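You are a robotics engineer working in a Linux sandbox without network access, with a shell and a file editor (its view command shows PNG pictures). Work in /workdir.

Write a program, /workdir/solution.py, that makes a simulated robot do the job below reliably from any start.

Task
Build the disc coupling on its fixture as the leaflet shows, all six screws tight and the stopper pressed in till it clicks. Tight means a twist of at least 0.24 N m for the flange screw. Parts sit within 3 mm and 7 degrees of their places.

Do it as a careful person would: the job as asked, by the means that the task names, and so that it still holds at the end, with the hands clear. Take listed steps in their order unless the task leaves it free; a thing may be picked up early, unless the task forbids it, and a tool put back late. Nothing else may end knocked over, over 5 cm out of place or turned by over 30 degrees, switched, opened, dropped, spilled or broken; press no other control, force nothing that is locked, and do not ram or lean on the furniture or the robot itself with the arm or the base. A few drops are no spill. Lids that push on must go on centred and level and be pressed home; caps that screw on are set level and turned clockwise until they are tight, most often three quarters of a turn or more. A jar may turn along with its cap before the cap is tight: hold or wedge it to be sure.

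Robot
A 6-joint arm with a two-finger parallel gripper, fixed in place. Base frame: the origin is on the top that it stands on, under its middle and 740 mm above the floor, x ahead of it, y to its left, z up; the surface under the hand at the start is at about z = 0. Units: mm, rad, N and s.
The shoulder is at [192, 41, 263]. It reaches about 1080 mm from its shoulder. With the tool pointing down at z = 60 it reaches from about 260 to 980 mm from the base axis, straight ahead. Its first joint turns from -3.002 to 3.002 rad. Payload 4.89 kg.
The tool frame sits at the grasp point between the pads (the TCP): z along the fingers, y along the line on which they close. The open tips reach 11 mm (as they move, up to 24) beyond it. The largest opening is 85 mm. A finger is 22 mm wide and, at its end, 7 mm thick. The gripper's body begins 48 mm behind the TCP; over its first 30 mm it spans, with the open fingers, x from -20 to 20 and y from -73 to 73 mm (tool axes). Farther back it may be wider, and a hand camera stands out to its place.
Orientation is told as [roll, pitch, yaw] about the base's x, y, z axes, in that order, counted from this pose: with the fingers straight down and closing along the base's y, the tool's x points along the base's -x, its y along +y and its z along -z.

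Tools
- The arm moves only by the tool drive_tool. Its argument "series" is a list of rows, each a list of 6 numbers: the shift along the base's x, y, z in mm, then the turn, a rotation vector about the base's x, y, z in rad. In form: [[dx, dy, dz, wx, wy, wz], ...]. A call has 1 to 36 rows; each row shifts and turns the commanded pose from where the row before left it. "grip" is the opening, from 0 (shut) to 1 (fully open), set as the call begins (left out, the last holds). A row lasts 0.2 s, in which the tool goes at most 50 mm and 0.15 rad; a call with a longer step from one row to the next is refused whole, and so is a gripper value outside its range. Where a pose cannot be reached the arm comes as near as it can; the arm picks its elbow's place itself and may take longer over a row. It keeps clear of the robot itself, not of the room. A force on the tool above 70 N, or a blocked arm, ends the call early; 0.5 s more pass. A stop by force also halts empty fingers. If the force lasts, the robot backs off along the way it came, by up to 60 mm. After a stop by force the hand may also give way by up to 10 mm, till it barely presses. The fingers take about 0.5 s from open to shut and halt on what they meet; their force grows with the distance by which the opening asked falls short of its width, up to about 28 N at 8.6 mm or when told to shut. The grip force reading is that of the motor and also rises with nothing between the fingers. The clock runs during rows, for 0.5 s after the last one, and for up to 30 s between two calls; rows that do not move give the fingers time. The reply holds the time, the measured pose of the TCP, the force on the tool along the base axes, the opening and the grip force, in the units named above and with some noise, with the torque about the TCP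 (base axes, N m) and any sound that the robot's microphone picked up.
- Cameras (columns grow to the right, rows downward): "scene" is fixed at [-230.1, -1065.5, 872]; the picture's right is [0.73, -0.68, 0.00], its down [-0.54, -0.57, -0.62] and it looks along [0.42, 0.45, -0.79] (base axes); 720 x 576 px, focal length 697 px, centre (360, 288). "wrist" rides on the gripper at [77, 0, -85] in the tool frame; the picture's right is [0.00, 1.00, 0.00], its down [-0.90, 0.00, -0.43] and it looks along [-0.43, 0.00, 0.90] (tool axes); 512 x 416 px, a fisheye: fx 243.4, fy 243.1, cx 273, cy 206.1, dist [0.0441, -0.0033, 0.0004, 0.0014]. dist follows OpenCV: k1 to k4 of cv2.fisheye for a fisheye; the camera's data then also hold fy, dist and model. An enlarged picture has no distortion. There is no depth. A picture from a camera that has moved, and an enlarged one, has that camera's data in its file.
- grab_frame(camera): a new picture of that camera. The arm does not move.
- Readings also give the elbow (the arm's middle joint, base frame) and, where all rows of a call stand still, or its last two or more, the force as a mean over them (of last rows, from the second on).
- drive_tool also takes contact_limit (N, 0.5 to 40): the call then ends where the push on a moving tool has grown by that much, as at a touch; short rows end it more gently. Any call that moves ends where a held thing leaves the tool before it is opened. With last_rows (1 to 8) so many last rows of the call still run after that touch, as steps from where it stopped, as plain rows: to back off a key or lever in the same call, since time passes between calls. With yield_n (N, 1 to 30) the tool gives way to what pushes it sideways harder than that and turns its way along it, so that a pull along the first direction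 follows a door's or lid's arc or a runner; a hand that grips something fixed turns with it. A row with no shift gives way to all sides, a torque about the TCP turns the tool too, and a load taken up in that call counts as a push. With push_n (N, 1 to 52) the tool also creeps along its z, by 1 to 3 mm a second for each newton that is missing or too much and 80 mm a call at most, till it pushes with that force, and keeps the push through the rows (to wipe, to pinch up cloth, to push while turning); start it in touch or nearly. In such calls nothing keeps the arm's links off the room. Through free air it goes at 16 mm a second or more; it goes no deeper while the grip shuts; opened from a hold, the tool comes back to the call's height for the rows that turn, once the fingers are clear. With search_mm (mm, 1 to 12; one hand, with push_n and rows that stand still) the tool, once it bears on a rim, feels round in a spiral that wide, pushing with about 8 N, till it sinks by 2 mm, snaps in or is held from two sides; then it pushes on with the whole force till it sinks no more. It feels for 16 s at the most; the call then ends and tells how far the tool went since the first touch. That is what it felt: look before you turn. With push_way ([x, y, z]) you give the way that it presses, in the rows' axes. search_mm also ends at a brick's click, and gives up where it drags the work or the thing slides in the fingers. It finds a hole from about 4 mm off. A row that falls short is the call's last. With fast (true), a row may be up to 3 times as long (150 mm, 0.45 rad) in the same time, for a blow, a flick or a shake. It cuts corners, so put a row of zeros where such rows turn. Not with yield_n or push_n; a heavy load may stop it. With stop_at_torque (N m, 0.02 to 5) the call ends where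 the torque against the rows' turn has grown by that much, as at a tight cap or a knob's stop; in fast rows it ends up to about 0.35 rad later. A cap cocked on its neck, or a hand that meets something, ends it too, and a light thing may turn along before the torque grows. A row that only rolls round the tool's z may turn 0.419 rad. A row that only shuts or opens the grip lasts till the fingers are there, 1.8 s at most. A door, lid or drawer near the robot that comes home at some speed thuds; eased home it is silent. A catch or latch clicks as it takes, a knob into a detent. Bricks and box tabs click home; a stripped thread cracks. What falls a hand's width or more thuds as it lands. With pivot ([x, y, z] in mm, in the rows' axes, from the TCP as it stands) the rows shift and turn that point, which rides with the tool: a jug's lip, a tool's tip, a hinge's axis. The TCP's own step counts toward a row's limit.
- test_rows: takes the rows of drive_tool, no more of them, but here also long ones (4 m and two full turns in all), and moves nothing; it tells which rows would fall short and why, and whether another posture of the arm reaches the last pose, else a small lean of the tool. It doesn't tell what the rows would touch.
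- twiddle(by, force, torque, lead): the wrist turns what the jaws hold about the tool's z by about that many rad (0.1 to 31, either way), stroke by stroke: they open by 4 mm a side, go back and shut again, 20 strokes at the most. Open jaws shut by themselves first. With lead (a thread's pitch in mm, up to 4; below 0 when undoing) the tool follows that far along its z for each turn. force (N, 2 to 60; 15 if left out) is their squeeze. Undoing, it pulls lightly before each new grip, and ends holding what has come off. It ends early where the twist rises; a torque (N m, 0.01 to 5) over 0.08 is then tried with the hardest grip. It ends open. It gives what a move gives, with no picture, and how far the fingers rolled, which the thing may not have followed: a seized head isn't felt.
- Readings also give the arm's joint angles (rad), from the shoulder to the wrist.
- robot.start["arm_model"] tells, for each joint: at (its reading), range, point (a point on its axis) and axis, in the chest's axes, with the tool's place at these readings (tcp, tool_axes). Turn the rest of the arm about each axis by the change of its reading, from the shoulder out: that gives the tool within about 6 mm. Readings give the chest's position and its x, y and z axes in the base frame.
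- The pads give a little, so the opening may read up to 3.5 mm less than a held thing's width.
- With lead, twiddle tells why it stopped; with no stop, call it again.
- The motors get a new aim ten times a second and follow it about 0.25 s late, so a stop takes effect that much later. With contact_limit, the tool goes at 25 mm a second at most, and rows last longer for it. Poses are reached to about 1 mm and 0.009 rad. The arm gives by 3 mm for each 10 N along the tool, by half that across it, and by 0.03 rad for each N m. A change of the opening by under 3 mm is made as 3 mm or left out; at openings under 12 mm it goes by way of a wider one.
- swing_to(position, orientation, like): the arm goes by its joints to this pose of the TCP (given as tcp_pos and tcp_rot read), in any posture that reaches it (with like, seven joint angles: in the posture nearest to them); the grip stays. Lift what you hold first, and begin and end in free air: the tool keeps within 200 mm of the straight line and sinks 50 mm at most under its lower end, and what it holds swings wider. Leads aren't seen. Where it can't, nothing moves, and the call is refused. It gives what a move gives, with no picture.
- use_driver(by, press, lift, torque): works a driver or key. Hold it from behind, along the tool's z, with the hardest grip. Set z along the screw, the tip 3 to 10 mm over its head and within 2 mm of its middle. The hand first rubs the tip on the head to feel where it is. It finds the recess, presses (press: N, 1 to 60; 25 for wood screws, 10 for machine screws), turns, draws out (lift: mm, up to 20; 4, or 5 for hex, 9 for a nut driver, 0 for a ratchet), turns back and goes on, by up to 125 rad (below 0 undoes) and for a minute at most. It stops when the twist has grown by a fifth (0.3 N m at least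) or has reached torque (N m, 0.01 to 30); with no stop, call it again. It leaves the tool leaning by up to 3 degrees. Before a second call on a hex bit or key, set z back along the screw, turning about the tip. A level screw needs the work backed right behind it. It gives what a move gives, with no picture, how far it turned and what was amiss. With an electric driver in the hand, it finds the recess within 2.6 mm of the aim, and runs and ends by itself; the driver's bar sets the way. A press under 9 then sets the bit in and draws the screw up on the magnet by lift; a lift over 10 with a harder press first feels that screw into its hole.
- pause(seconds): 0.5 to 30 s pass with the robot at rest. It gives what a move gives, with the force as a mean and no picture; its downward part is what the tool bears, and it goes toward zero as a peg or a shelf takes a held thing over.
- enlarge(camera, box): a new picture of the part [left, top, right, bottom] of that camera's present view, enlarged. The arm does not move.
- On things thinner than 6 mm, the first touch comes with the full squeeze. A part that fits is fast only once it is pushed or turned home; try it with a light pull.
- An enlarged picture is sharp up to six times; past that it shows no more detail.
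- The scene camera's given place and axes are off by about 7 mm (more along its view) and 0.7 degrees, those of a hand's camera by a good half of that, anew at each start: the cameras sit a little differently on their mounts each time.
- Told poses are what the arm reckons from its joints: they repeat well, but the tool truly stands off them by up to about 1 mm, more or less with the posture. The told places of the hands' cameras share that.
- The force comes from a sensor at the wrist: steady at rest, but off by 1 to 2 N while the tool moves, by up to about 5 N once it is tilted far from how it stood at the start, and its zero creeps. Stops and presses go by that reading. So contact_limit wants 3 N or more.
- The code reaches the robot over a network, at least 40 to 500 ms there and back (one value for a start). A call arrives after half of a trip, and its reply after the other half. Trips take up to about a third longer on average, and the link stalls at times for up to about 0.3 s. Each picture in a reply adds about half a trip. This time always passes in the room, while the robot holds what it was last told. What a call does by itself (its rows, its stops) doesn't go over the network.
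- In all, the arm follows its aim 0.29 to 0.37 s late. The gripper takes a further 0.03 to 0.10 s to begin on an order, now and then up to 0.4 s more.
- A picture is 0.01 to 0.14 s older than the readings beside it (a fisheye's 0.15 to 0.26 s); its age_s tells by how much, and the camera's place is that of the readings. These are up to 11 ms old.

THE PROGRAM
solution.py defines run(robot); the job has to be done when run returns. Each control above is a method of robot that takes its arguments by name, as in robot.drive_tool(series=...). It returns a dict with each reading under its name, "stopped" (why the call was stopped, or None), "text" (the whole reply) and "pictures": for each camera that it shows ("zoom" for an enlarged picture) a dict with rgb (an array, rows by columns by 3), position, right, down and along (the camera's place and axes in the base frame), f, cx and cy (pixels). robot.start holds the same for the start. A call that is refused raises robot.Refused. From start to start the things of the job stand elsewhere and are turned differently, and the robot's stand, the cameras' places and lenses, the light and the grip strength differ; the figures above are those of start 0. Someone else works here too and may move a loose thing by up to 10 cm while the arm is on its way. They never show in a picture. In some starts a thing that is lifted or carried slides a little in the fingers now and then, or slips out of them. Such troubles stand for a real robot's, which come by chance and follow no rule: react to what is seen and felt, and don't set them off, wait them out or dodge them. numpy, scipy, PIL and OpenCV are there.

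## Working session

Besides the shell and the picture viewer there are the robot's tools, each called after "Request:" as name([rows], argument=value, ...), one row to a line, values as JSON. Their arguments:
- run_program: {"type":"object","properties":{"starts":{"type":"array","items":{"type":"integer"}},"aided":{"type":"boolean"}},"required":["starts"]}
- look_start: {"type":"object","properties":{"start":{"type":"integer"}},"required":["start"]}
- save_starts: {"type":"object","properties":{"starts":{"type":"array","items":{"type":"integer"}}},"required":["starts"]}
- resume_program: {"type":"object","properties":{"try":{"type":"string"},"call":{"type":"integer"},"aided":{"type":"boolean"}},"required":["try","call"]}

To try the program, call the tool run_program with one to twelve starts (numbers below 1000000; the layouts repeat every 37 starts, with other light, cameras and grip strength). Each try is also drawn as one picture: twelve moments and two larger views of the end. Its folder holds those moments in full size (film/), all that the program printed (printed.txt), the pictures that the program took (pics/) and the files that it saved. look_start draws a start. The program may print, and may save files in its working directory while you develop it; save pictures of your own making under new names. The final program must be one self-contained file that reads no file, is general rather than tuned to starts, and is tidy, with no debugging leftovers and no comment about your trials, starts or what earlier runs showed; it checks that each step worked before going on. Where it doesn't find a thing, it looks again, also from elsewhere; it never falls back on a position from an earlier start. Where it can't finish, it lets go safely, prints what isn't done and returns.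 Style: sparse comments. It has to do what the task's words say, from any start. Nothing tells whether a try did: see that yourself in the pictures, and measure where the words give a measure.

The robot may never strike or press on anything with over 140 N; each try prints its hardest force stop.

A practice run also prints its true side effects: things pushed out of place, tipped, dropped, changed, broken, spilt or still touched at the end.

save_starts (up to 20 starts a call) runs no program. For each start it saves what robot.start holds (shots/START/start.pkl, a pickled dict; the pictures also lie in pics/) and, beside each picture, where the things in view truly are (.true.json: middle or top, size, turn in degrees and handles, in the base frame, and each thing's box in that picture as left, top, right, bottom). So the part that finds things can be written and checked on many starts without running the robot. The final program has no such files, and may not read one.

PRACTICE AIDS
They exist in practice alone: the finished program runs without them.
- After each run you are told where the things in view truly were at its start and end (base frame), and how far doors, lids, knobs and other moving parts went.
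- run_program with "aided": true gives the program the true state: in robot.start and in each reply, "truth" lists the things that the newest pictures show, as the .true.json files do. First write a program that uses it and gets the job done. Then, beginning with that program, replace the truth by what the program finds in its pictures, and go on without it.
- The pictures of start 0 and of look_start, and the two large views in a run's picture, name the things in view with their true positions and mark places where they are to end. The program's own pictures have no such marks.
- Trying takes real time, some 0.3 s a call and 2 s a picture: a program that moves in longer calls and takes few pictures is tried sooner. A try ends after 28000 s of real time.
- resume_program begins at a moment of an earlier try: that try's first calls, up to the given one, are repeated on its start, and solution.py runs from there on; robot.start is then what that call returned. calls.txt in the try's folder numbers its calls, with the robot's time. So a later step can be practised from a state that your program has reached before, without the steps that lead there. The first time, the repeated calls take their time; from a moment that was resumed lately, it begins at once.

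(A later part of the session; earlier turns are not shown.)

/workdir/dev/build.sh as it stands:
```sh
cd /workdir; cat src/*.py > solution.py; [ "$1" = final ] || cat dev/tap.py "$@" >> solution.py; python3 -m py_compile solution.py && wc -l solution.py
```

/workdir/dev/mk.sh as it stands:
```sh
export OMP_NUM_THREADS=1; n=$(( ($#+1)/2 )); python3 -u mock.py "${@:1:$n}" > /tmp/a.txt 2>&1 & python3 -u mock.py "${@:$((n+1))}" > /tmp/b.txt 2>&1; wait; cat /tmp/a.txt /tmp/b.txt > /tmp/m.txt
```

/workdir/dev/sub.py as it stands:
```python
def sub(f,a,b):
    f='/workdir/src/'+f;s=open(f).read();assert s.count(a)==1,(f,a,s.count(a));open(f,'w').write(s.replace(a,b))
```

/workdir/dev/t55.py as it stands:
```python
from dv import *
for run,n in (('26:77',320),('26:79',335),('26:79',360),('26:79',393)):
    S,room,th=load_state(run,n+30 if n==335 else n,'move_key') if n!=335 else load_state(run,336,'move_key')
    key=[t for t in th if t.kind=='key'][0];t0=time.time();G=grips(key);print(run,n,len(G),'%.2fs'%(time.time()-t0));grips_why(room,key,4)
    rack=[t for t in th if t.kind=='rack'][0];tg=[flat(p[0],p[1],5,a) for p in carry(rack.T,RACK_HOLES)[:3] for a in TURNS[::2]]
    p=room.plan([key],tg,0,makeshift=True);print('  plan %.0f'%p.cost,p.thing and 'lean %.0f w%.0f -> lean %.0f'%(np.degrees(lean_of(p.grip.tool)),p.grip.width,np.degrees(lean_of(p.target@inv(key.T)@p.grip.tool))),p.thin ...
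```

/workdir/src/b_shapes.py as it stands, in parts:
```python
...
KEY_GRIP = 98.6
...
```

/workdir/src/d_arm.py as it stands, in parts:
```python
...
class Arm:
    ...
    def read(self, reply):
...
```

```bash
cd /workdir/dev; diff <(sed -n '/^def key_grips/,/^def grips/p' src_026/f_plan.py) <(sed -n '/^def key_grips/,/^def grips/p' ../src/f_plan.py); cat st.py; python3 t55.py
```

```text
2,5c2,9
<     """By the handle's sides or else by its ends, the leans counted from straight behind."""
<     point, (x, y, z), found = carry(key.T, UP * KEY_GRIP), key.T[:3, :3].T, []
<     by_sides = (16.0, 34.0, 12.0, 28.5 if z[2] > 0.8 else 17.0, 40.0)
<     for closing, sizes, extra in ((y, by_sides, 0), (x, (72.0, 85.1, 3.0, 10.0, 40.0), 12)):
---
>     """By the handle's sides, the leans counted from straight behind; if it lies, also by the shaft or across an arm."""
>     (_, y, z), found = key.T[:3, :3].T, []
>     holds = [(0, KEY_GRIP, y, 0, (16.0, 34.0, 12.0, 28.5 if z[2] > 0.8 else 17.0, 40.0))]
>     if abs(z[2]) < 0.9:
>         holds += [(0, along, unit(np.cross(UP, z)), 24 - 0.2 * along - sink, (6.4, 20.0, 3.0, 8.0, sink))
>                   for along in (20, 38, 52) for sink in (4.5, 8.0)]
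>         holds += [(x, KEY_GRIP, z, 12, (19.8, 32.0, 3.0, 9.0, 5.5)) for x in (22, -22)]
>     for x, along, closing, extra, sizes in holds:
8,10c12,16
<             leans = np.arctan2(np.cross(z, down) @ way, -z @ down) + np.arange(-22, 23) * 0.113
<             for grip in (grip_at(point, way, lean, *sizes) for lean in leans[np.abs(leans) < 1.15]):
<                 found.append(grip._replace(cost=grip.cost + extra + 15 * (not tip_shows(inv(grip.tool) @ key.T))))
---
>             leans = np.arctan2(np.cross(z, down) @ way, -z @ down) + np.arange(-30, 31) * 0.113
>             for lean in leans[np.abs(leans) < 1.15]:
>                 grip = grip_at(carry(key.T, [x, 0, along]), way, lean, *sizes)
>                 if not extra or key.distance(carry(grip.tool, hand_cloud(round(grip.opening))[0])).min() > 3:
>                     found.append(grip._replace(cost=grip.cost + extra + 15 * (not tip_shows(inv(grip.tool) @ key.T))))
"""room from a recorded state"""
from rec import *
def load_state(run,n,who=None):
    R=rec(run);S=[r for r in R if r['what']=='state' and r['n']<=n and who in (None,r['who'])][-1]
    H=[r for r in R if r['what']=='heights'][-1]['H'].astype(float);S0=[r for r in R if r['what']=='state' and len(r['things'])>5][0]
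    th=things(S0['things']);room=Room(Grid(th[0].T,5.),H,th)
    th[:]=things(S['things']);room.update();return S,room,th
def grips_why(room,t,k=8,skip=()):
    G=[(room.grip_cost(t,g,skip)[0],g) for g in grips(t,True)]
    print(t.kind,pp(inv(room.things[0].T)@t.T),'r%.0f'%norm((t.middle-FIRST_AXIS)[:2]),'n',len(G),'reach',sum(why(room,g.tool,(),())!='reach' for _,g in G))
    for c,g in sorted([x for x in G if why(room,x[1].tool,(),())!='reach'],key=lambda x:x[0])[:k]: print('     %.0f lean %.0f w%.0f/%.0f'%(c,np.degrees(lean_of(g.tool)),g.width,g.opening),why(room,g.tool,(g.width,g.opening),(t,*skip)))
def layout(st):
    D=[d for d in sorted(glob.glob('/workdir/runs/*/rec.pkl')) if int(d.split('start')[1].split('/')[0])%37==st and d.split('/')[3][:3]>='021' and 'heights' in [r['what'] for r in pickle.load(open(d,'rb'))]]
    import os
    if D:
        RR=pickle.load(open(D[-1],'rb'));H=[r for r in RR if r['what']=='heights'][-1]['H'].astype(float);kn=[r for r in RR if r['what']=='state' and len(r['things'])>5][0]['things']
        if st in(20,25) and os.path.exists(D[-1][:-7]+'redo.pkl'): kn=pickle.load(open(D[-1][:-7]+'redo.pkl','rb'))
    elif os.path.exists('/workdir/runs/018_start%d/found2.pkl'%st): m,kn,H=pickle.load(open('/workdir/runs/018_start%d/found2.pkl'%st,'rb'))
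    else: return None
    return kn,H
def room_of(st):
    l=layout(st)
    if l: th=things(l[0]);return Room(Grid(th[0].T,5.),l[1],th)
def topview(room,c,half=90,px=3.3,tools=()):
    n=int(2*half*px);F=room.things[0].T;c=carry(inv(F),c);i,j=np.mgrid[:n,:n];L=np.dstack([c[0]+j/px-half,c[1]+half-i/px,0*i]);im=np.full((n,n,3),(90,130,90),np.uint8)
    for z in (2,7,12,22,33,60):
        P=carry(F,L+UP*z)
        for t in room.things+[room.leaflet]:
            if t.distance(carry(F,c)[None])[0]<2*half:
                im[t.distance(P)<0]=np.array({'rack':(40,120,190),'screw':(20,20,20),'key':(0,0,200),'thin hub':(170,60,20)}.get(t.kind,(150,150,150)))*(0.8+z/120)
    for T,w in tools:
        for z,col in ((22,(255,255,0)),(3,(255,0,255))):
            m=(Thing('h',T,hand_shape(w)).distance(carry(F,L+UP*z))<0).astype(np.uint8);im[m>cv2.erode(m,np.ones((3,3)))]=col
    return im
26:77 320 284 0.15s
key [-160.05   98.45   19.76] yaw13.0 z[-0.222  0.975 -0.011] r808 n 284 reach 138
     13 lean 19 w6/20 {}
     13 lean 6 w20/32 {}
     14 lean 13 w6/20 {}
     14 lean 6 w6/20 {}
  plan 100 None None
26:79 335 278 0.13s
key [-331.43  421.2    36.42] yaw-118.1 z[ 0.84  -0.474 -0.265] r1063 n 278 reach 0
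  plan 100 None None
26:79 360 282 0.13s
key [-0.3  96.66 40.18] yaw-92.5 z[-0.994  0.05  -0.096] r698 n 282 reach 272
     7 lean 8 w6/20 {}
     8 lean 8 w6/20 {}
     8 lean 15 w6/20 {}
     8 lean 2 w6/20 {}
  plan 32 lean 50 w6 -> lean 45 [[34.0, 0.0, 58.0], [-36.0, 0.0, -11.0]]
26:79 393 306 0.13s
key [276.6   22.72   3.83] yaw-120.1 z[-0.864  0.5    0.054] r601 n 306 reach 176
     6 lean 3 w6/20 {}
     6 lean 3 w6/20 {}
     7 lean 9 w6/20 {}
     8 lean 9 w6/20 {}
  plan 26 lean 42 w6 -> lean 45 [[31.0, 0.0, 58.0], [-39.0, 0.0, -11.0]]
```

```bash
cd /workdir/dev; python3 - <<'E'
from sub import sub
sub('f_plan.py','''    """By the handle's sides, the leans counted from straight behind; if it lies, also by the shaft or across an arm."""
    (_, y, z), found = key.T[:3, :3].T, []''','''    """By the handle's sides, the leans counted from straight behind; if it lies, also in any other way."""
    (ends, y, z), found = key.T[:3, :3].T, []''')
sub('f_plan.py','''for x in (22, -22)]
''','''for x in (22, -22)]
        holds.append((0, KEY_GRIP, ends, 40, (72.0, 85.1, 6.0, 10.0, 40.0)))
''')
E
cat sub.py; bash build.sh; python3 t55.py | grep -A3 335; (timeout 560 bash mk.sh 7 9 0 13; bash flt.sh)
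```

```text
def sub(f,a,b):
    f='/workdir/src/'+f;s=open(f).read();assert s.count(a)==1,(f,a,s.count(a));open(f,'w').write(s.replace(a,b))
2491 solution.py
26:79 335 313 0.15s
key [-331.43  421.2    36.42] yaw-118.1 z[ 0.84  -0.474 -0.265] r1063 n 313 reach 6
     57 lean 54 w72/85 {}
     60 lean 47 w72/85 {}
START 7
  take bush r1033 tilt0 lean39 w19 c9 -> z43 lean39
  take screw r922 tilt78 lean6 w18 c3 -> z9 lean6
  take screw r823 tilt78 lean18 w18 c24 -> z9 lean18
DONE 7 robot 580 s cpu 112
START 9
  take screw r607 tilt78 lean0 w35 c18 -> z9 lean0
  take screw r818 tilt78 lean17 w18 c21 -> z9 lean17
DONE 9 robot 564 s cpu 115
START 0
  take screw r665 tilt104 lean0 w8 c21 -> z11 lean2
  take screw r760 tilt78 lean14 w18 c6 -> z11 lean6
  take screw r978 tilt78 lean18 w18 c16 -> z9 lean18
DONE 0 robot 533 s cpu 113
START 13
  DRAG screw [-41.82 120.68   8.63] yaw57.7 z[0.522 0.827 0.21 ] along 0.95
  take screw r719 tilt78 lean18 w18 c23 -> z9 lean18
  take screw r506 tilt96 lean0 w18 c0 -> z11 lean5
DONE 13 robot 496 s cpu 108
```

```bash
cd /workdir; tail -qn1 runs/025_*/printed.txt; ls -ld --time-style=full-iso runs/025_* | cut -c30-
```

```text
calls 830, robot 1492 s, real 3033 s
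calls 1028, robot 1889 s, real 3560 s
calls 58, robot 76 s, real 116 s
calls 808, robot 1423 s, real 3027 s
calls 829, robot 1496 s, real 3044 s
calls 933, robot 1821 s, real 3449 s
 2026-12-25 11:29:05.399749148 +0000 runs/025_start37
 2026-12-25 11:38:44.111773557 +0000 runs/025_start44
 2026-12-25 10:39:23.459623374 +0000 runs/025_start65
 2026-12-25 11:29:04.911749127 +0000 runs/025_start72
 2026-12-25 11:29:09.799749333 +0000 runs/025_start73
 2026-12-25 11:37:36.519770706 +0000 runs/025_start83
```

```bash
cd /workdir; for d in runs/025_start37 runs/025_start72 runs/024_start50; do python3 - $d <<'E'
import re,sys
t=open(sys.argv[1]+'/log.txt').read()
cpu=sum(map(float,re.findall(r' cpu([\d.]+)',t)));dt=sum(map(float,re.findall(r' dt([\d.]+)',t)));print(sys.argv[1],'cpu',cpu,'dt moves',dt,'pics',t.count(' pic cpu'))
E
done; nproc; free -g
```

```text
runs/025_start37 cpu 189.3 dt moves 2474.6 pics 266
runs/025_start72 cpu 173.0 dt moves 2479.7 pics 263
runs/024_start50 cpu 164.6 dt moves 2260.0 pics 246
2
               total        used        free      shared  buff/cache   available
Mem:               3           0           3           0           0           3
Swap:              0           0           0
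```

Request:
run_program(starts=[112,113,114,115,116,117,118,119,121,122,123,125], aided=true)

```text
start 112: the program ran to its end; ended at 1522 s after 833 calls; force stops 0; side effects: none; picture: runs/027_start112/film.png
truly, at the start (base frame, mm): thick lobed hub middle [258.0, -470.0, 16.0], turned -11.0 degrees; flex disc middle [392.0, -571.0, 6.0], turned 44.0 degrees; thin lobed hub middle [389.0, -426.0, 16.0], turned 60.0 degrees; spacer bush middle [172.0, -874.0, 8.0], turned 5.0 degrees; spacer bush middle [153.0, -577.0, 8.0], turned -24.0 degrees; spacer bush middle [494.0, -891.0, 8.0], turned 162.0 degrees; spacer bush middle [253.0, -925.0, 8.0], turned 150.0 degrees; spacer bush middle [201.0, -832.0, 8.0], turned 85.0 degrees; spacer bush middle [100.0, -918.0, 8.0], turned 107.0 degrees; flange screw middle [162.0, -526.0, 7.0], turned -65.0 degrees; flange screw middle [175.0, -712.0, 7.0], turned -176.0 degrees; flange screw middle [329.0, -843.0, 7.0], turned -148.0 degrees; flange screw middle [229.0, -719.0, 7.0], turned -100.0 degrees; flange screw middle [145.0, -642.0, 7.0], turned 77.0 degrees; flange screw middle [63.0, -695.0, 7.0], turned -131.0 degrees; bore stopper middle [282.0, -765.0, 9.0], turned 84.0 degrees
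truly, at the end (base frame, mm): thick lobed hub middle [260.0, -600.0, 36.0], turned 28.0 degrees; flex disc middle [260.0, -601.0, 42.0], turned 28.0 degrees; thin lobed hub middle [259.0, -602.0, 74.0], turned 87.0 degrees; flange screw middle [225.0, -600.0, 56.0], turned 119.0 degrees; flange screw middle [276.0, -632.0, 56.0], turned -85.0 degrees; flange screw middle [278.0, -571.0, 56.0], turned 62.0 degrees; flange screw middle [295.0, -601.0, 38.0], turned -168.0 degrees; flange screw middle [243.0, -569.0, 38.0], turned 127.0 degrees; flange screw middle [242.0, -630.0, 38.0], turned -93.0 degrees; bore stopper middle [260.0, -602.0, 92.0], turned 82.0 degrees; screw block middle [362.0, -754.0, 12.0], turned -90.0 degrees; leaflet middle [579.0, -630.0, 133.0], turned -90.0 degrees; red hex key middle [326.0, -924.0, 60.0], turned -86.0 degrees; key block middle [326.0, -925.0, 21.0], turned -100.0 degrees; stop sleeve middle [220.0, -230.0, 10.0], turned -90.0 degrees; rusty piston middle [350.0, -220.0, 63.0], turned -90.0 degrees
The coupling is built.
calls 833, robot 1522 s, real 2719 s

start 113: the program ran to its end; ended at 1530 s after 795 calls; force stops 0; side effects: none; picture: runs/027_start113/film.png
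truly, at the start (base frame, mm): thick lobed hub middle [226.0, -382.0, 16.0], turned -142.0 degrees; flex disc middle [372.0, -579.0, 6.0], turned -105.0 degrees; thin lobed hub middle [376.0, -458.0, 16.0], turned -92.0 degrees; spacer bush middle [109.0, -701.0, 8.0], turned 131.0 degrees; spacer bush middle [435.0, -846.0, 8.0], turned -20.0 degrees; spacer bush middle [206.0, -752.0, 8.0], turned -103.0 degrees; spacer bush middle [207.0, -511.0, 8.0], turned -64.0 degrees; spacer bush middle [142.0, -837.0, 8.0], turned 153.0 degrees; spacer bush middle [226.0, -681.0, 8.0], turned 24.0 degrees; flange screw middle [63.0, -841.0, 7.0], turned -166.0 degrees; flange screw middle [353.0, -856.0, 7.0], turned -30.0 degrees; flange screw middle [14.0, -827.0, 7.0], turned 162.0 degrees; flange screw middle [150.0, -557.0, 7.0], turned 20.0 degrees; flange screw middle [233.0, -807.0, 7.0], turned -48.0 degrees; flange screw middle [60.0, -910.0, 7.0], turned -163.0 degrees; bore stopper middle [174.0, -674.0, 9.0], turned -148.0 degrees
truly, at the end (base frame, mm): thick lobed hub middle [261.0, -600.0, 36.0], turned -92.0 degrees; flex disc middle [260.0, -601.0, 42.0], turned -93.0 degrees; thin lobed hub middle [261.0, -601.0, 74.0], turned -153.0 degrees; spacer bush middle [225.0, -599.0, 53.0], turned -22.0 degrees; spacer bush middle [279.0, -571.0, 53.0], turned 37.0 degrees; spacer bush middle [244.0, -569.0, 39.0], turned 151.0 degrees; flange screw middle [295.0, -601.0, 38.0], turned -102.0 degrees; flange screw middle [279.0, -571.0, 56.0], turned 25.0 degrees; flange screw middle [225.0, -599.0, 56.0], turned -156.0 degrees; flange screw middle [242.0, -630.0, 38.0], turned -158.0 degrees; flange screw middle [244.0, -570.0, 38.0], turned 79.0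 degrees; flange screw middle [276.0, -632.0, 56.0], turned -32.0 degrees; bore stopper middle [260.0, -601.0, 91.0], turned -135.0 degrees; screw block middle [363.0, -754.0, 12.0], turned -90.0 degrees; leaflet middle [567.0, -620.0, 133.0], turned -89.0 degrees; red hex key middle [320.0, -945.0, 60.0], turned -99.0 degrees
The coupling is built.
calls 795, robot 1530 s, real 2512 s

start 114: the program ran to its end; ended at 1110 s after 579 calls; force stops 0; side effects: none; picture: runs/027_start114/film.png
truly, at the start (base frame, mm): thick lobed hub middle [339.0, -228.0, 16.0], turned 112.0 degrees; flex disc middle [637.0, -122.0, 6.0], turned -62.0 degrees; thin lobed hub middle [508.0, -72.0, 16.0], turned -47.0 degrees; spacer bush middle [843.0, -377.0, 8.0], turned -1.0 degrees; spacer bush middle [789.0, -177.0, 8.0], turned 132.0 degrees; spacer bush middle [719.0, -199.0, 8.0], turned -68.0 degrees; spacer bush middle [592.0, -396.0, 8.0], turned -99.0 degrees; spacer bush middle [719.0, -351.0, 8.0], turned -121.0 degrees; spacer bush middle [673.0, -216.0, 8.0], turned -138.0 degrees; flange screw middle [491.0, -183.0, 7.0], turned 136.0 degrees; flange screw middle [776.0, -580.0, 7.0], turned -83.0 degrees; flange screw middle [509.0, -313.0, 7.0], turned 99.0 degrees; flange screw middle [782.0, -398.0, 7.0], turned -75.0 degrees; flange screw middle [540.0, -407.0, 7.0], turned -65.0 degrees; flange screw middle [925.0, -315.0, 7.0], turned -85.0 degrees; bore stopper middle [480.0, -273.0, 9.0], turned 57.0 degrees
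truly, at the end (base frame, mm): thick lobed hub middle [608.0, -241.0, 36.0], turned 74.0 degrees; flex disc middle [608.0, -242.0, 42.0], turned -46.0 degrees; thin lobed hub middle [609.0, -242.0, 74.0], turned -106.0 degrees; spacer bush middle [617.0, -275.0, 39.0], turned -124.0 degrees; spacer bush middle [633.0, -217.0, 39.0], turned -64.0 degrees; spacer bush middle [642.0, -251.0, 53.0], turned 161.0 degrees; flange screw middle [617.0, -275.0, 38.0], turned -49.0 degrees; flange screw middle [583.0, -266.0, 60.0], turned -106.0 degrees; flange screw middle [575.0, -231.0, 38.0], turned 149.0 degrees; flange screw middle [600.0, -208.0, 60.0], turned 62.0 degrees; flange screw middle [634.0, -216.0, 38.0], turned 5.0 degrees; flange screw middle [724.0, -289.0, 7.0], turned -130.0 degrees; bore stopper middle [480.0, -273.0, 9.0], turned 57.0 degrees; red hex key middle [773.0, -288.0, 60.0], turned 0.0 degrees; screw block middle [790.0, -278.0, 12.0], turned -45.0 degrees; leaflet middle [855.0, -36.0, 133.0], turned -45.0 degrees
Not done: there is no place to put the screw down
Not done: 1 x stopper not fitted
Not done: 1 x screw not fitted
Not done: 3 screws not tight
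calls 579, robot 1110 s, real 1767 s

start 115: the program ran to its end; ended at 1797 s after 886 calls; force stops 0; side effects: none; picture: runs/027_start115/film.png
truly, at the start (base frame, mm): thick lobed hub middle [174.0, -445.0, 16.0], turned -86.0 degrees; flex disc middle [299.0, -545.0, 6.0], turned -157.0 degrees; thin lobed hub middle [379.0, -396.0, 16.0], turned 100.0 degrees; spacer bush middle [43.0, -905.0, 8.0], turned -114.0 degrees; spacer bush middle [78.0, -717.0, 8.0], turned 139.0 degrees; spacer bush middle [102.0, -595.0, 8.0], turned -40.0 degrees; spacer bush middle [8.0, -700.0, 8.0], turned -41.0 degrees; spacer bush middle [93.0, -865.0, 8.0], turned -180.0 degrees; spacer bush middle [155.0, -738.0, 8.0], turned 173.0 degrees; flange screw middle [36.0, -624.0, 7.0], turned -51.0 degrees; flange screw middle [307.0, -650.0, 7.0], turned -51.0 degrees; flange screw middle [164.0, -553.0, 7.0], turned 38.0 degrees; flange screw middle [286.0, -426.0, 7.0], turned -36.0 degrees; flange screw middle [180.0, -795.0, 7.0], turned -75.0 degrees; flange screw middle [285.0, -703.0, 7.0], turned -5.0 degrees; bore stopper middle [203.0, -861.0, 9.0], turned -116.0 degrees
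truly, at the end (base frame, mm): thick lobed hub middle [211.0, -650.0, 36.0], turned -92.0 degrees; flex disc middle [210.0, -651.0, 42.0], turned -92.0 degrees; thin lobed hub middle [210.0, -651.0, 74.0], turned 87.0 degrees; spacer bush middle [194.0, -620.0, 39.0], turned -57.0 degrees; spacer bush middle [175.0, -649.0, 53.0], turned -119.0 degrees; spacer bush middle [229.0, -621.0, 53.0], turned -175.0 degrees; flange screw middle [175.0, -649.0, 56.0], turned 163.0 degrees; flange screw middle [245.0, -651.0, 38.0], turned -15.0 degrees; flange screw middle [227.0, -682.0, 56.0], turned 69.0 degrees; flange screw middle [194.0, -620.0, 38.0], turned 125.0 degrees; flange screw middle [192.0, -680.0, 38.0], turned 80.0 degrees; flange screw middle [229.0, -621.0, 56.0], turned 65.0 degrees; bore stopper middle [210.0, -651.0, 91.0], turned -118.0 degrees; screw block middle [312.0, -805.0, 12.0], turned -90.0 degrees; leaflet middle [529.0, -680.0, 133.0], turned -90.0 degrees; red hex key middle [372.0, -928.0, 60.0], turned -105.0 degrees
fitting a screw: the screw slipped from the fingers
fitting a screw: the screw slipped from the fingers
The coupling is built.
calls 886, robot 1797 s, real 2948 s

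start 116: the program ran to its end; ended at 1580 s after 803 calls; force stops 0; side effects: none; picture: runs/027_start116/film.png
truly, at the start (base frame, mm): thick lobed hub middle [139.0, -321.0, 16.0], turned -57.0 degrees; flex disc middle [391.0, -525.0, 6.0], turned -84.0 degrees; thin lobed hub middle [357.0, -315.0, 16.0], turned -42.0 degrees; spacer bush middle [164.0, -579.0, 8.0], turned 0.0 degrees; spacer bush middle [424.0, -816.0, 8.0], turned 171.0 degrees; spacer bush middle [104.0, -555.0, 8.0], turned -149.0 degrees; spacer bush middle [443.0, -749.0, 8.0], turned 150.0 degrees; spacer bush middle [245.0, -391.0, 8.0], turned -122.0 degrees; spacer bush middle [171.0, -840.0, 8.0], turned -142.0 degrees; flange screw middle [230.0, -439.0, 7.0], turned 79.0 degrees; flange screw middle [49.0, -667.0, 7.0], turned 143.0 degrees; flange screw middle [238.0, -824.0, 7.0], turned -166.0 degrees; flange screw middle [397.0, -431.0, 7.0], turned -129.0 degrees; flange screw middle [424.0, -685.0, 7.0], turned -178.0 degrees; flange screw middle [178.0, -655.0, 7.0], turned 96.0 degrees; bore stopper middle [199.0, -729.0, 9.0], turned -12.0 degrees
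truly, at the end (base frame, mm): thick lobed hub middle [261.0, -550.0, 36.0], turned -92.0 degrees; flex disc middle [261.0, -551.0, 42.0], turned -92.0 degrees; thin lobed hub middle [262.0, -551.0, 74.0], turned -33.0 degrees; flange screw middle [279.0, -521.0, 56.0], turned 40.0 degrees; flange screw middle [242.0, -580.0, 38.0], turned -95.0 degrees; flange screw middle [226.0, -550.0, 56.0], turned 144.0 degrees; flange screw middle [295.0, -551.0, 38.0], turned 170.0 degrees; flange screw middle [277.0, -582.0, 56.0], turned -41.0 degrees; flange screw middle [244.0, -519.0, 38.0], turned 80.0 degrees; bore stopper middle [261.0, -551.0, 91.0], turned 0.0 degrees; screw block middle [362.0, -704.0, 12.0], turned -90.0 degrees; leaflet middle [579.0, -580.0, 133.0], turned -90.0 degrees; red hex key middle [318.0, -889.0, 60.0], turned -102.0 degrees; key block middle [320.0, -890.0, 21.0], turned -116.0 degrees
The coupling is built.
calls 803, robot 1580 s, real 2670 s

start 117: the program ran to its end; ended at 1480 s after 845 calls; force stops 0; side effects: none; picture: runs/027_start117/film.png
truly, at the start (base frame, mm): thick lobed hub middle [142.0, -374.0, 16.0], turned -5.0 degrees; flex disc middle [331.0, -508.0, 6.0], turned -163.0 degrees; thin lobed hub middle [242.0, -257.0, 16.0], turned -174.0 degrees; spacer bush middle [402.0, -642.0, 8.0], turned 175.0 degrees; spacer bush middle [162.0, -775.0, 8.0], turned 72.0 degrees; spacer bush middle [199.0, -576.0, 8.0], turned -104.0 degrees; spacer bush middle [153.0, -669.0, 8.0], turned -92.0 degrees; spacer bush middle [236.0, -720.0, 8.0], turned 43.0 degrees; spacer bush middle [130.0, -820.0, 8.0], turned 94.0 degrees; flange screw middle [369.0, -400.0, 7.0], turned -50.0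 degrees; flange screw middle [282.0, -387.0, 7.0], turned -48.0 degrees; flange screw middle [407.0, -786.0, 7.0], turned 64.0 degrees; flange screw middle [109.0, -723.0, 7.0], turned 75.0 degrees; flange screw middle [252.0, -868.0, 7.0], turned -168.0 degrees; flange screw middle [115.0, -562.0, 7.0], turned -95.0 degrees; bore stopper middle [25.0, -610.0, 9.0], turned 169.0 degrees
truly, at the end (base frame, mm): thick lobed hub middle [210.0, -500.0, 36.0], turned 28.0 degrees; flex disc middle [210.0, -501.0, 42.0], turned -92.0 degrees; thin lobed hub middle [210.0, -501.0, 74.0], turned -152.0 degrees; spacer bush middle [193.0, -470.0, 39.0], turned -109.0 degrees; flange screw middle [193.0, -470.0, 38.0], turned -25.0 degrees; flange screw middle [175.0, -500.0, 56.0], turned -173.0 degrees; flange screw middle [227.0, -532.0, 56.0], turned -67.0 degrees; flange screw middle [192.0, -530.0, 38.0], turned 57.0 degrees; flange screw middle [229.0, -471.0, 56.0], turned 64.0 degrees; flange screw middle [245.0, -501.0, 38.0], turned -137.0 degrees; bore stopper middle [210.0, -501.0, 91.0], turned -178.0 degrees; screw block middle [312.0, -655.0, 12.0], turned -90.0 degrees; red hex key middle [290.0, -787.0, 60.0], turned -85.0 degrees; leaflet middle [529.0, -530.0, 133.0], turned -90.0 degrees; key block middle [291.0, -786.0, 21.0], turned -99.0 degrees; stop sleeve middle [170.0, -130.0, 10.0], turned -90.0 degrees
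fitting a bush: the bush slipped from the fingers
fitting a bush: there is no room for the fingers at the bush
fitting a screw: the screw slipped from the fingers
fitting a stopper: the stopper is not where it was
fitting a stopper: the hand cannot get at the stopper
fitting a stopper: there is no room for the fingers at the stopper
The coupling is built.
calls 845, robot 1480 s, real 2506 s

start 118: the program ran to its end; ended at 1472 s after 835 calls; force stops 0; side effects: none; picture: runs/027_start118/film.png
truly, at the start (base frame, mm): thick lobed hub middle [416.0, -292.0, 16.0], turned -152.0 degrees; flex disc middle [760.0, -267.0, 6.0], turned -50.0 degrees; thin lobed hub middle [608.0, -114.0, 16.0], turned 148.0 degrees; spacer bush middle [754.0, -529.0, 8.0], turned -10.0 degrees; spacer bush middle [806.0, -555.0, 8.0], turned 111.0 degrees; spacer bush middle [595.0, -345.0, 8.0], turned -47.0 degrees; spacer bush middle [655.0, -458.0, 8.0], turned 103.0 degrees; spacer bush middle [802.0, -722.0, 8.0], turned 93.0 degrees; spacer bush middle [703.0, -716.0, 8.0], turned 38.0 degrees; flange screw middle [822.0, -334.0, 7.0], turned -36.0 degrees; flange screw middle [779.0, -400.0, 7.0], turned -32.0 degrees; flange screw middle [962.0, -401.0, 7.0], turned -36.0 degrees; flange screw middle [572.0, -265.0, 7.0], turned 21.0 degrees; flange screw middle [546.0, -467.0, 7.0], turned -69.0 degrees; flange screw middle [910.0, -355.0, 7.0], turned 60.0 degrees; bore stopper middle [637.0, -619.0, 9.0], turned -164.0 degrees
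truly, at the end (base frame, mm): thick lobed hub middle [679.0, -383.0, 36.0], turned -167.0 degrees; flex disc middle [679.0, -383.0, 42.0], turned -47.0 degrees; thin lobed hub middle [679.0, -383.0, 74.0], turned 132.0 degrees; spacer bush middle [687.0, -416.0, 39.0], turned -65.0 degrees; flange screw middle [672.0, -348.0, 56.0], turned 144.0 degrees; flange screw middle [713.0, -393.0, 56.0], turned -79.0 degrees; flange screw middle [705.0, -358.0, 38.0], turned 8.0 degrees; flange screw middle [687.0, -416.0, 38.0], turned 81.0 degrees; flange screw middle [646.0, -372.0, 38.0], turned 125.0 degrees; flange screw middle [653.0, -406.0, 56.0], turned -177.0 degrees; bore stopper middle [679.0, -383.0, 91.0], turned -151.0 degrees; screw block middle [860.0, -419.0, 12.0], turned -45.0 degrees; red hex key middle [908.0, -575.0, 60.0], turned -10.0 degrees; leaflet middle [930.0, -191.0, 133.0], turned -45.0 degrees; key block middle [910.0, -574.0, 21.0], turned -24.0 degrees; stop sleeve middle [389.0, -148.0, 10.0], turned -45.0 degrees
The coupling is built.
calls 835, robot 1472 s, real 2620 s

start 119: the program ran to its end; ended at 1483 s after 777 calls; force stops 0; side effects: none; picture: runs/027_start119/film.png
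truly, at the start (base frame, mm): thick lobed hub middle [153.0, -469.0, 16.0], turned -159.0 degrees; flex disc middle [377.0, -598.0, 6.0], turned 180.0 degrees; thin lobed hub middle [321.0, -395.0, 16.0], turned -118.0 degrees; spacer bush middle [383.0, -772.0, 8.0], turned 74.0 degrees; spacer bush middle [277.0, -631.0, 8.0], turned -85.0 degrees; spacer bush middle [148.0, -633.0, 8.0], turned 141.0 degrees; spacer bush middle [146.0, -684.0, 8.0], turned 175.0 degrees; spacer bush middle [42.0, -823.0, 8.0], turned -59.0 degrees; spacer bush middle [386.0, -694.0, 8.0], turned 31.0 degrees; flange screw middle [-1.0, -751.0, 7.0], turned 87.0 degrees; flange screw middle [78.0, -642.0, 7.0], turned -163.0 degrees; flange screw middle [155.0, -842.0, 7.0], turned -34.0 degrees; flange screw middle [167.0, -928.0, 7.0], turned -125.0 degrees; flange screw middle [222.0, -724.0, 7.0], turned -3.0 degrees; flange screw middle [58.0, -933.0, 7.0], turned -71.0 degrees; bore stopper middle [90.0, -720.0, 9.0], turned -111.0 degrees
truly, at the end (base frame, mm): thick lobed hub middle [210.0, -601.0, 36.0], turned 148.0 degrees; flex disc middle [210.0, -601.0, 42.0], turned 148.0 degrees; thin lobed hub middle [210.0, -601.0, 74.0], turned -153.0 degrees; spacer bush middle [192.0, -630.0, 39.0], turned -46.0 degrees; flange screw middle [194.0, -570.0, 38.0], turned 148.0 degrees; flange screw middle [192.0, -630.0, 38.0], turned -139.0 degrees; flange screw middle [228.0, -571.0, 56.0], turned 48.0 degrees; flange screw middle [175.0, -600.0, 56.0], turned -142.0 degrees; flange screw middle [226.0, -632.0, 56.0], turned -21.0 degrees; flange screw middle [245.0, -601.0, 38.0], turned -16.0 degrees; bore stopper middle [210.0, -601.0, 91.0], turned -99.0 degrees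; screw block middle [311.0, -754.0, 12.0], turned -90.0 degrees; red hex key middle [300.0, -885.0, 60.0], turned -46.0 degrees; leaflet middle [529.0, -630.0, 133.0], turned -90.0 degrees; key block middle [299.0, -885.0, 21.0], turned -60.0 degrees; stop sleeve middle [170.0, -230.0, 10.0], turned -90.0 degrees
The coupling is built.
calls 777, robot 1483 s, real 2534 s

start 121: the program ran to its end; ended at 1693 s after 849 calls; force stops 0; side effects: none; picture: runs/027_start121/film.png
truly, at the start (base frame, mm): thick lobed hub middle [443.0, -196.0, 16.0], turned 97.0 degrees; flex disc middle [693.0, -110.0, 6.0], turned -50.0 degrees; thin lobed hub middle [456.0, -11.0, 16.0], turned 140.0 degrees; spacer bush middle [762.0, -377.0, 8.0], turned -73.0 degrees; spacer bush middle [703.0, -304.0, 8.0], turned 66.0 degrees; spacer bush middle [512.0, -458.0, 8.0], turned -79.0 degrees; spacer bush middle [622.0, -335.0, 8.0], turned 21.0 degrees; spacer bush middle [629.0, -541.0, 8.0], turned 107.0 degrees; spacer bush middle [703.0, -458.0, 8.0], turned -164.0 degrees; flange screw middle [769.0, -472.0, 7.0], turned -172.0 degrees; flange screw middle [597.0, -390.0, 7.0], turned 24.0 degrees; flange screw middle [707.0, -261.0, 7.0], turned -50.0 degrees; flange screw middle [551.0, -40.0, 7.0], turned 101.0 degrees; flange screw middle [918.0, -335.0, 7.0], turned 0.0 degrees; flange screw middle [876.0, -244.0, 7.0], turned 37.0 degrees; bore stopper middle [513.0, -319.0, 9.0], turned -54.0 degrees
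truly, at the end (base frame, mm): thick lobed hub middle [608.0, -240.0, 36.0], turned 74.0 degrees; flex disc middle [608.0, -241.0, 42.0], turned -47.0 degrees; thin lobed hub middle [608.0, -242.0, 74.0], turned 133.0 degrees; spacer bush middle [616.0, -275.0, 39.0], turned 79.0 degrees; flange screw middle [583.0, -265.0, 56.0], turned -178.0 degrees; flange screw middle [617.0, -275.0, 38.0], turned -22.0 degrees; flange screw middle [642.0, -252.0, 56.0], turned -178.0 degrees; flange screw middle [575.0, -231.0, 38.0], turned 149.0 degrees; flange screw middle [601.0, -207.0, 56.0], turned 85.0 degrees; flange screw middle [634.0, -216.0, 38.0], turned 31.0 degrees; bore stopper middle [609.0, -242.0, 92.0], turned -42.0 degrees; screw block middle [790.0, -278.0, 12.0], turned -45.0 degrees; leaflet middle [855.0, -36.0, 133.0], turned -45.0 degrees; red hex key middle [879.0, -409.0, 60.0], turned -41.0 degrees; key block middle [877.0, -408.0, 21.0], turned -54.0 degrees; stop sleeve middle [318.0, -7.0, 10.0], turned -45.0 degrees
The coupling is built.
calls 849, robot 1693 s, real 3038 s

start 122: the program ran to its end; ended at 209 s after 125 calls; force stops 0; side effects: none; picture: runs/027_start122/film.png
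truly, at the start (base frame, mm): thick lobed hub middle [82.0, -402.0, 16.0], turned -68.0 degrees; flex disc middle [324.0, -610.0, 6.0], turned -79.0 degrees; thin lobed hub middle [318.0, -440.0, 16.0], turned -86.0 degrees; spacer bush middle [50.0, -795.0, 8.0], turned 22.0 degrees; spacer bush middle [392.0, -691.0, 8.0], turned 130.0 degrees; spacer bush middle [81.0, -577.0, 8.0], turned 51.0 degrees; spacer bush middle [169.0, -516.0, 8.0], turned 115.0 degrees; spacer bush middle [310.0, -898.0, 8.0], turned 69.0 degrees; spacer bush middle [120.0, -929.0, 8.0], turned 110.0 degrees; flange screw middle [44.0, -670.0, 7.0], turned 150.0 degrees; flange screw middle [3.0, -730.0, 7.0], turned 40.0 degrees; flange screw middle [233.0, -728.0, 7.0], turned -87.0 degrees; flange screw middle [-28.0, -795.0, 7.0], turned 153.0 degrees; flange screw middle [140.0, -761.0, 7.0], turned -86.0 degrees; flange screw middle [226.0, -453.0, 7.0], turned -40.0 degrees; bore stopper middle [196.0, -886.0, 9.0], turned 98.0 degrees
truly, at the end (base frame, mm): thick lobed hub middle [205.0, -583.0, 51.0], turned -95.0 degrees; flex disc middle [324.0, -610.0, 6.0], turned -79.0 degrees; thin lobed hub middle [318.0, -440.0, 16.0], turned -86.0 degrees; spacer bush middle [50.0, -795.0, 8.0], turned 22.0 degrees; spacer bush middle [392.0, -691.0, 8.0], turned 130.0 degrees; spacer bush middle [81.0, -577.0, 8.0], turned 51.0 degrees; spacer bush middle [169.0, -516.0, 8.0], turned 115.0 degrees; spacer bush middle [310.0, -898.0, 8.0], turned 69.0 degrees; spacer bush middle [120.0, -929.0, 8.0], turned 110.0 degrees; flange screw middle [44.0, -670.0, 7.0], turned 150.0 degrees; flange screw middle [3.0, -730.0, 7.0], turned 40.0 degrees; flange screw middle [233.0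, -728.0, 7.0], turned -87.0 degrees; flange screw middle [-28.0, -795.0, 7.0], turned 153.0 degrees; flange screw middle [140.0, -761.0, 7.0], turned -86.0 degrees; flange screw middle [226.0, -453.0, 7.0], turned -40.0 degrees; bore stopper middle [196.0, -886.0, 9.0], turned 98.0 degrees
fitting a thick hub: the fingers missed the thick hub
Not done: there is no place to put the thick hub down
Not done: 1 x thick hub not fitted
Not done: 6 x bush not fitted
Not done: 1 x disc not fitted
Not done: 1 x thin hub not fitted
Not done: 1 x stopper not fitted
Not done: 6 x screw not fitted
Not done: 6 screws not tight
calls 125, robot 208 s, real 541 s

start 123: the program ran to its end; ended at 1311 s after 747 calls; force stops 0; side effects: none; picture: runs/027_start123/film.png
truly, at the start (base frame, mm): thick lobed hub middle [162.0, -417.0, 16.0], turned -2.0 degrees; flex disc middle [345.0, -625.0, 6.0], turned -90.0 degrees; thin lobed hub middle [344.0, -464.0, 16.0], turned 158.0 degrees; spacer bush middle [107.0, -970.0, 8.0], turned -26.0 degrees; spacer bush middle [128.0, -827.0, 8.0], turned 138.0 degrees; spacer bush middle [134.0, -503.0, 8.0], turned -27.0 degrees; spacer bush middle [141.0, -596.0, 8.0], turned -59.0 degrees; spacer bush middle [173.0, -909.0, 8.0], turned -146.0 degrees; spacer bush middle [165.0, -732.0, 8.0], turned 0.0 degrees; flange screw middle [398.0, -858.0, 7.0], turned 32.0 degrees; flange screw middle [263.0, -684.0, 12.0], turned -59.0 degrees; flange screw middle [207.0, -801.0, 7.0], turned -52.0 degrees; flange screw middle [143.0, -689.0, 7.0], turned 3.0 degrees; flange screw middle [94.0, -674.0, 7.0], turned 58.0 degrees; flange screw middle [382.0, -697.0, 7.0], turned 66.0 degrees; bore stopper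 middle [28.0, -750.0, 9.0], turned -98.0 degrees
truly, at the end (base frame, mm): thick lobed hub middle [210.0, -650.0, 36.0], turned 28.0 degrees; flex disc middle [210.0, -651.0, 42.0], turned -92.0 degrees; thin lobed hub middle [344.0, -464.0, 16.0], turned 158.0 degrees; spacer bush middle [314.0, -884.0, 8.0], turned -92.0 degrees; spacer bush middle [192.0, -680.0, 39.0], turned -29.0 degrees; spacer bush middle [245.0, -652.0, 39.0], turned -46.0 degrees; spacer bush middle [228.0, -621.0, 53.0], turned -118.0 degrees; spacer bush middle [175.0, -649.0, 53.0], turned -78.0 degrees; flange screw middle [25.0, -637.0, 7.0], turned -14.0 degrees; flange screw middle [263.0, -684.0, 12.0], turned -59.0 degrees; flange screw middle [192.0, -680.0, 38.0], turned -138.0 degrees; flange screw middle [245.0, -651.0, 38.0], turned 4.0 degrees; flange screw middle [194.0, -620.0, 38.0], turned 126.0 degrees; flange screw middle [382.0, -697.0, 7.0], turned 66.0 degrees; bore stopper middle [28.0, -750.0, 9.0], turned -98.0 degrees; red hex key middle [290.0, -804.0, 60.0], turned -120.0 degrees
fitting a bush: the bush slipped from the fingers
fitting a bush: the hand cannot get at the bush
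fitting a bush: the hand cannot get at the bush
Not done: fitting a bush failed
Not done: 1 x bush not fitted
Not done: 1 x thin hub not fitted
Not done: 1 x stopper not fitted
Not done: 3 x screw not fitted
Not done: 3 screws not tight
calls 747, robot 1310 s, real 1876 s

start 125: the program ran to its end; ended at 1585 s after 840 calls; force stops 0; side effects: none; picture: runs/027_start125/film.png
truly, at the start (base frame, mm): thick lobed hub middle [157.0, -380.0, 16.0], turned 76.0 degrees; flex disc middle [362.0, -553.0, 6.0], turned 176.0 degrees; thin lobed hub middle [286.0, -389.0, 16.0], turned -76.0 degrees; spacer bush middle [238.0, -645.0, 8.0], turned 23.0 degrees; spacer bush middle [94.0, -748.0, 8.0], turned 31.0 degrees; spacer bush middle [146.0, -627.0, 8.0], turned 87.0 degrees; spacer bush middle [75.0, -640.0, 8.0], turned 54.0 degrees; spacer bush middle [135.0, -573.0, 8.0], turned -92.0 degrees; spacer bush middle [289.0, -603.0, 8.0], turned -46.0 degrees; flange screw middle [-19.0, -736.0, 7.0], turned -157.0 degrees; flange screw middle [260.0, -820.0, 7.0], turned -151.0 degrees; flange screw middle [153.0, -768.0, 7.0], turned -29.0 degrees; flange screw middle [36.0, -525.0, 7.0], turned -164.0 degrees; flange screw middle [190.0, -468.0, 7.0], turned -55.0 degrees; flange screw middle [216.0, -818.0, 7.0], turned -30.0 degrees; bore stopper middle [215.0, -693.0, 9.0], turned -24.0 degrees
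truly, at the end (base frame, mm): thick lobed hub middle [210.0, -550.0, 36.0], turned 28.0 degrees; flex disc middle [210.0, -551.0, 42.0], turned 148.0 degrees; thin lobed hub middle [211.0, -550.0, 74.0], turned -32.0 degrees; flange screw middle [192.0, -580.0, 38.0], turned -113.0 degrees; flange screw middle [227.0, -581.0, 56.0], turned -20.0 degrees; flange screw middle [194.0, -520.0, 38.0], turned 103.0 degrees; flange screw middle [245.0, -551.0, 38.0], turned -170.0 degrees; flange screw middle [229.0, -521.0, 56.0], turned 45.0 degrees; flange screw middle [175.0, -550.0, 56.0], turned 168.0 degrees; bore stopper middle [211.0, -551.0, 92.0], turned -26.0 degrees; screw block middle [312.0, -705.0, 12.0], turned -90.0 degrees; leaflet middle [529.0, -580.0, 133.0], turned -90.0 degrees; red hex key middle [346.0, -846.0, 60.0], turned -98.0 degrees; key block middle [346.0, -847.0, 21.0], turned -112.0 degrees; rusty piston middle [300.0, -170.0, 63.0], turned -90.0 degrees
fitting a screw: there is no room for the fingers at the screw
The coupling is built.
calls 840, robot 1585 s, real 2701 s
```

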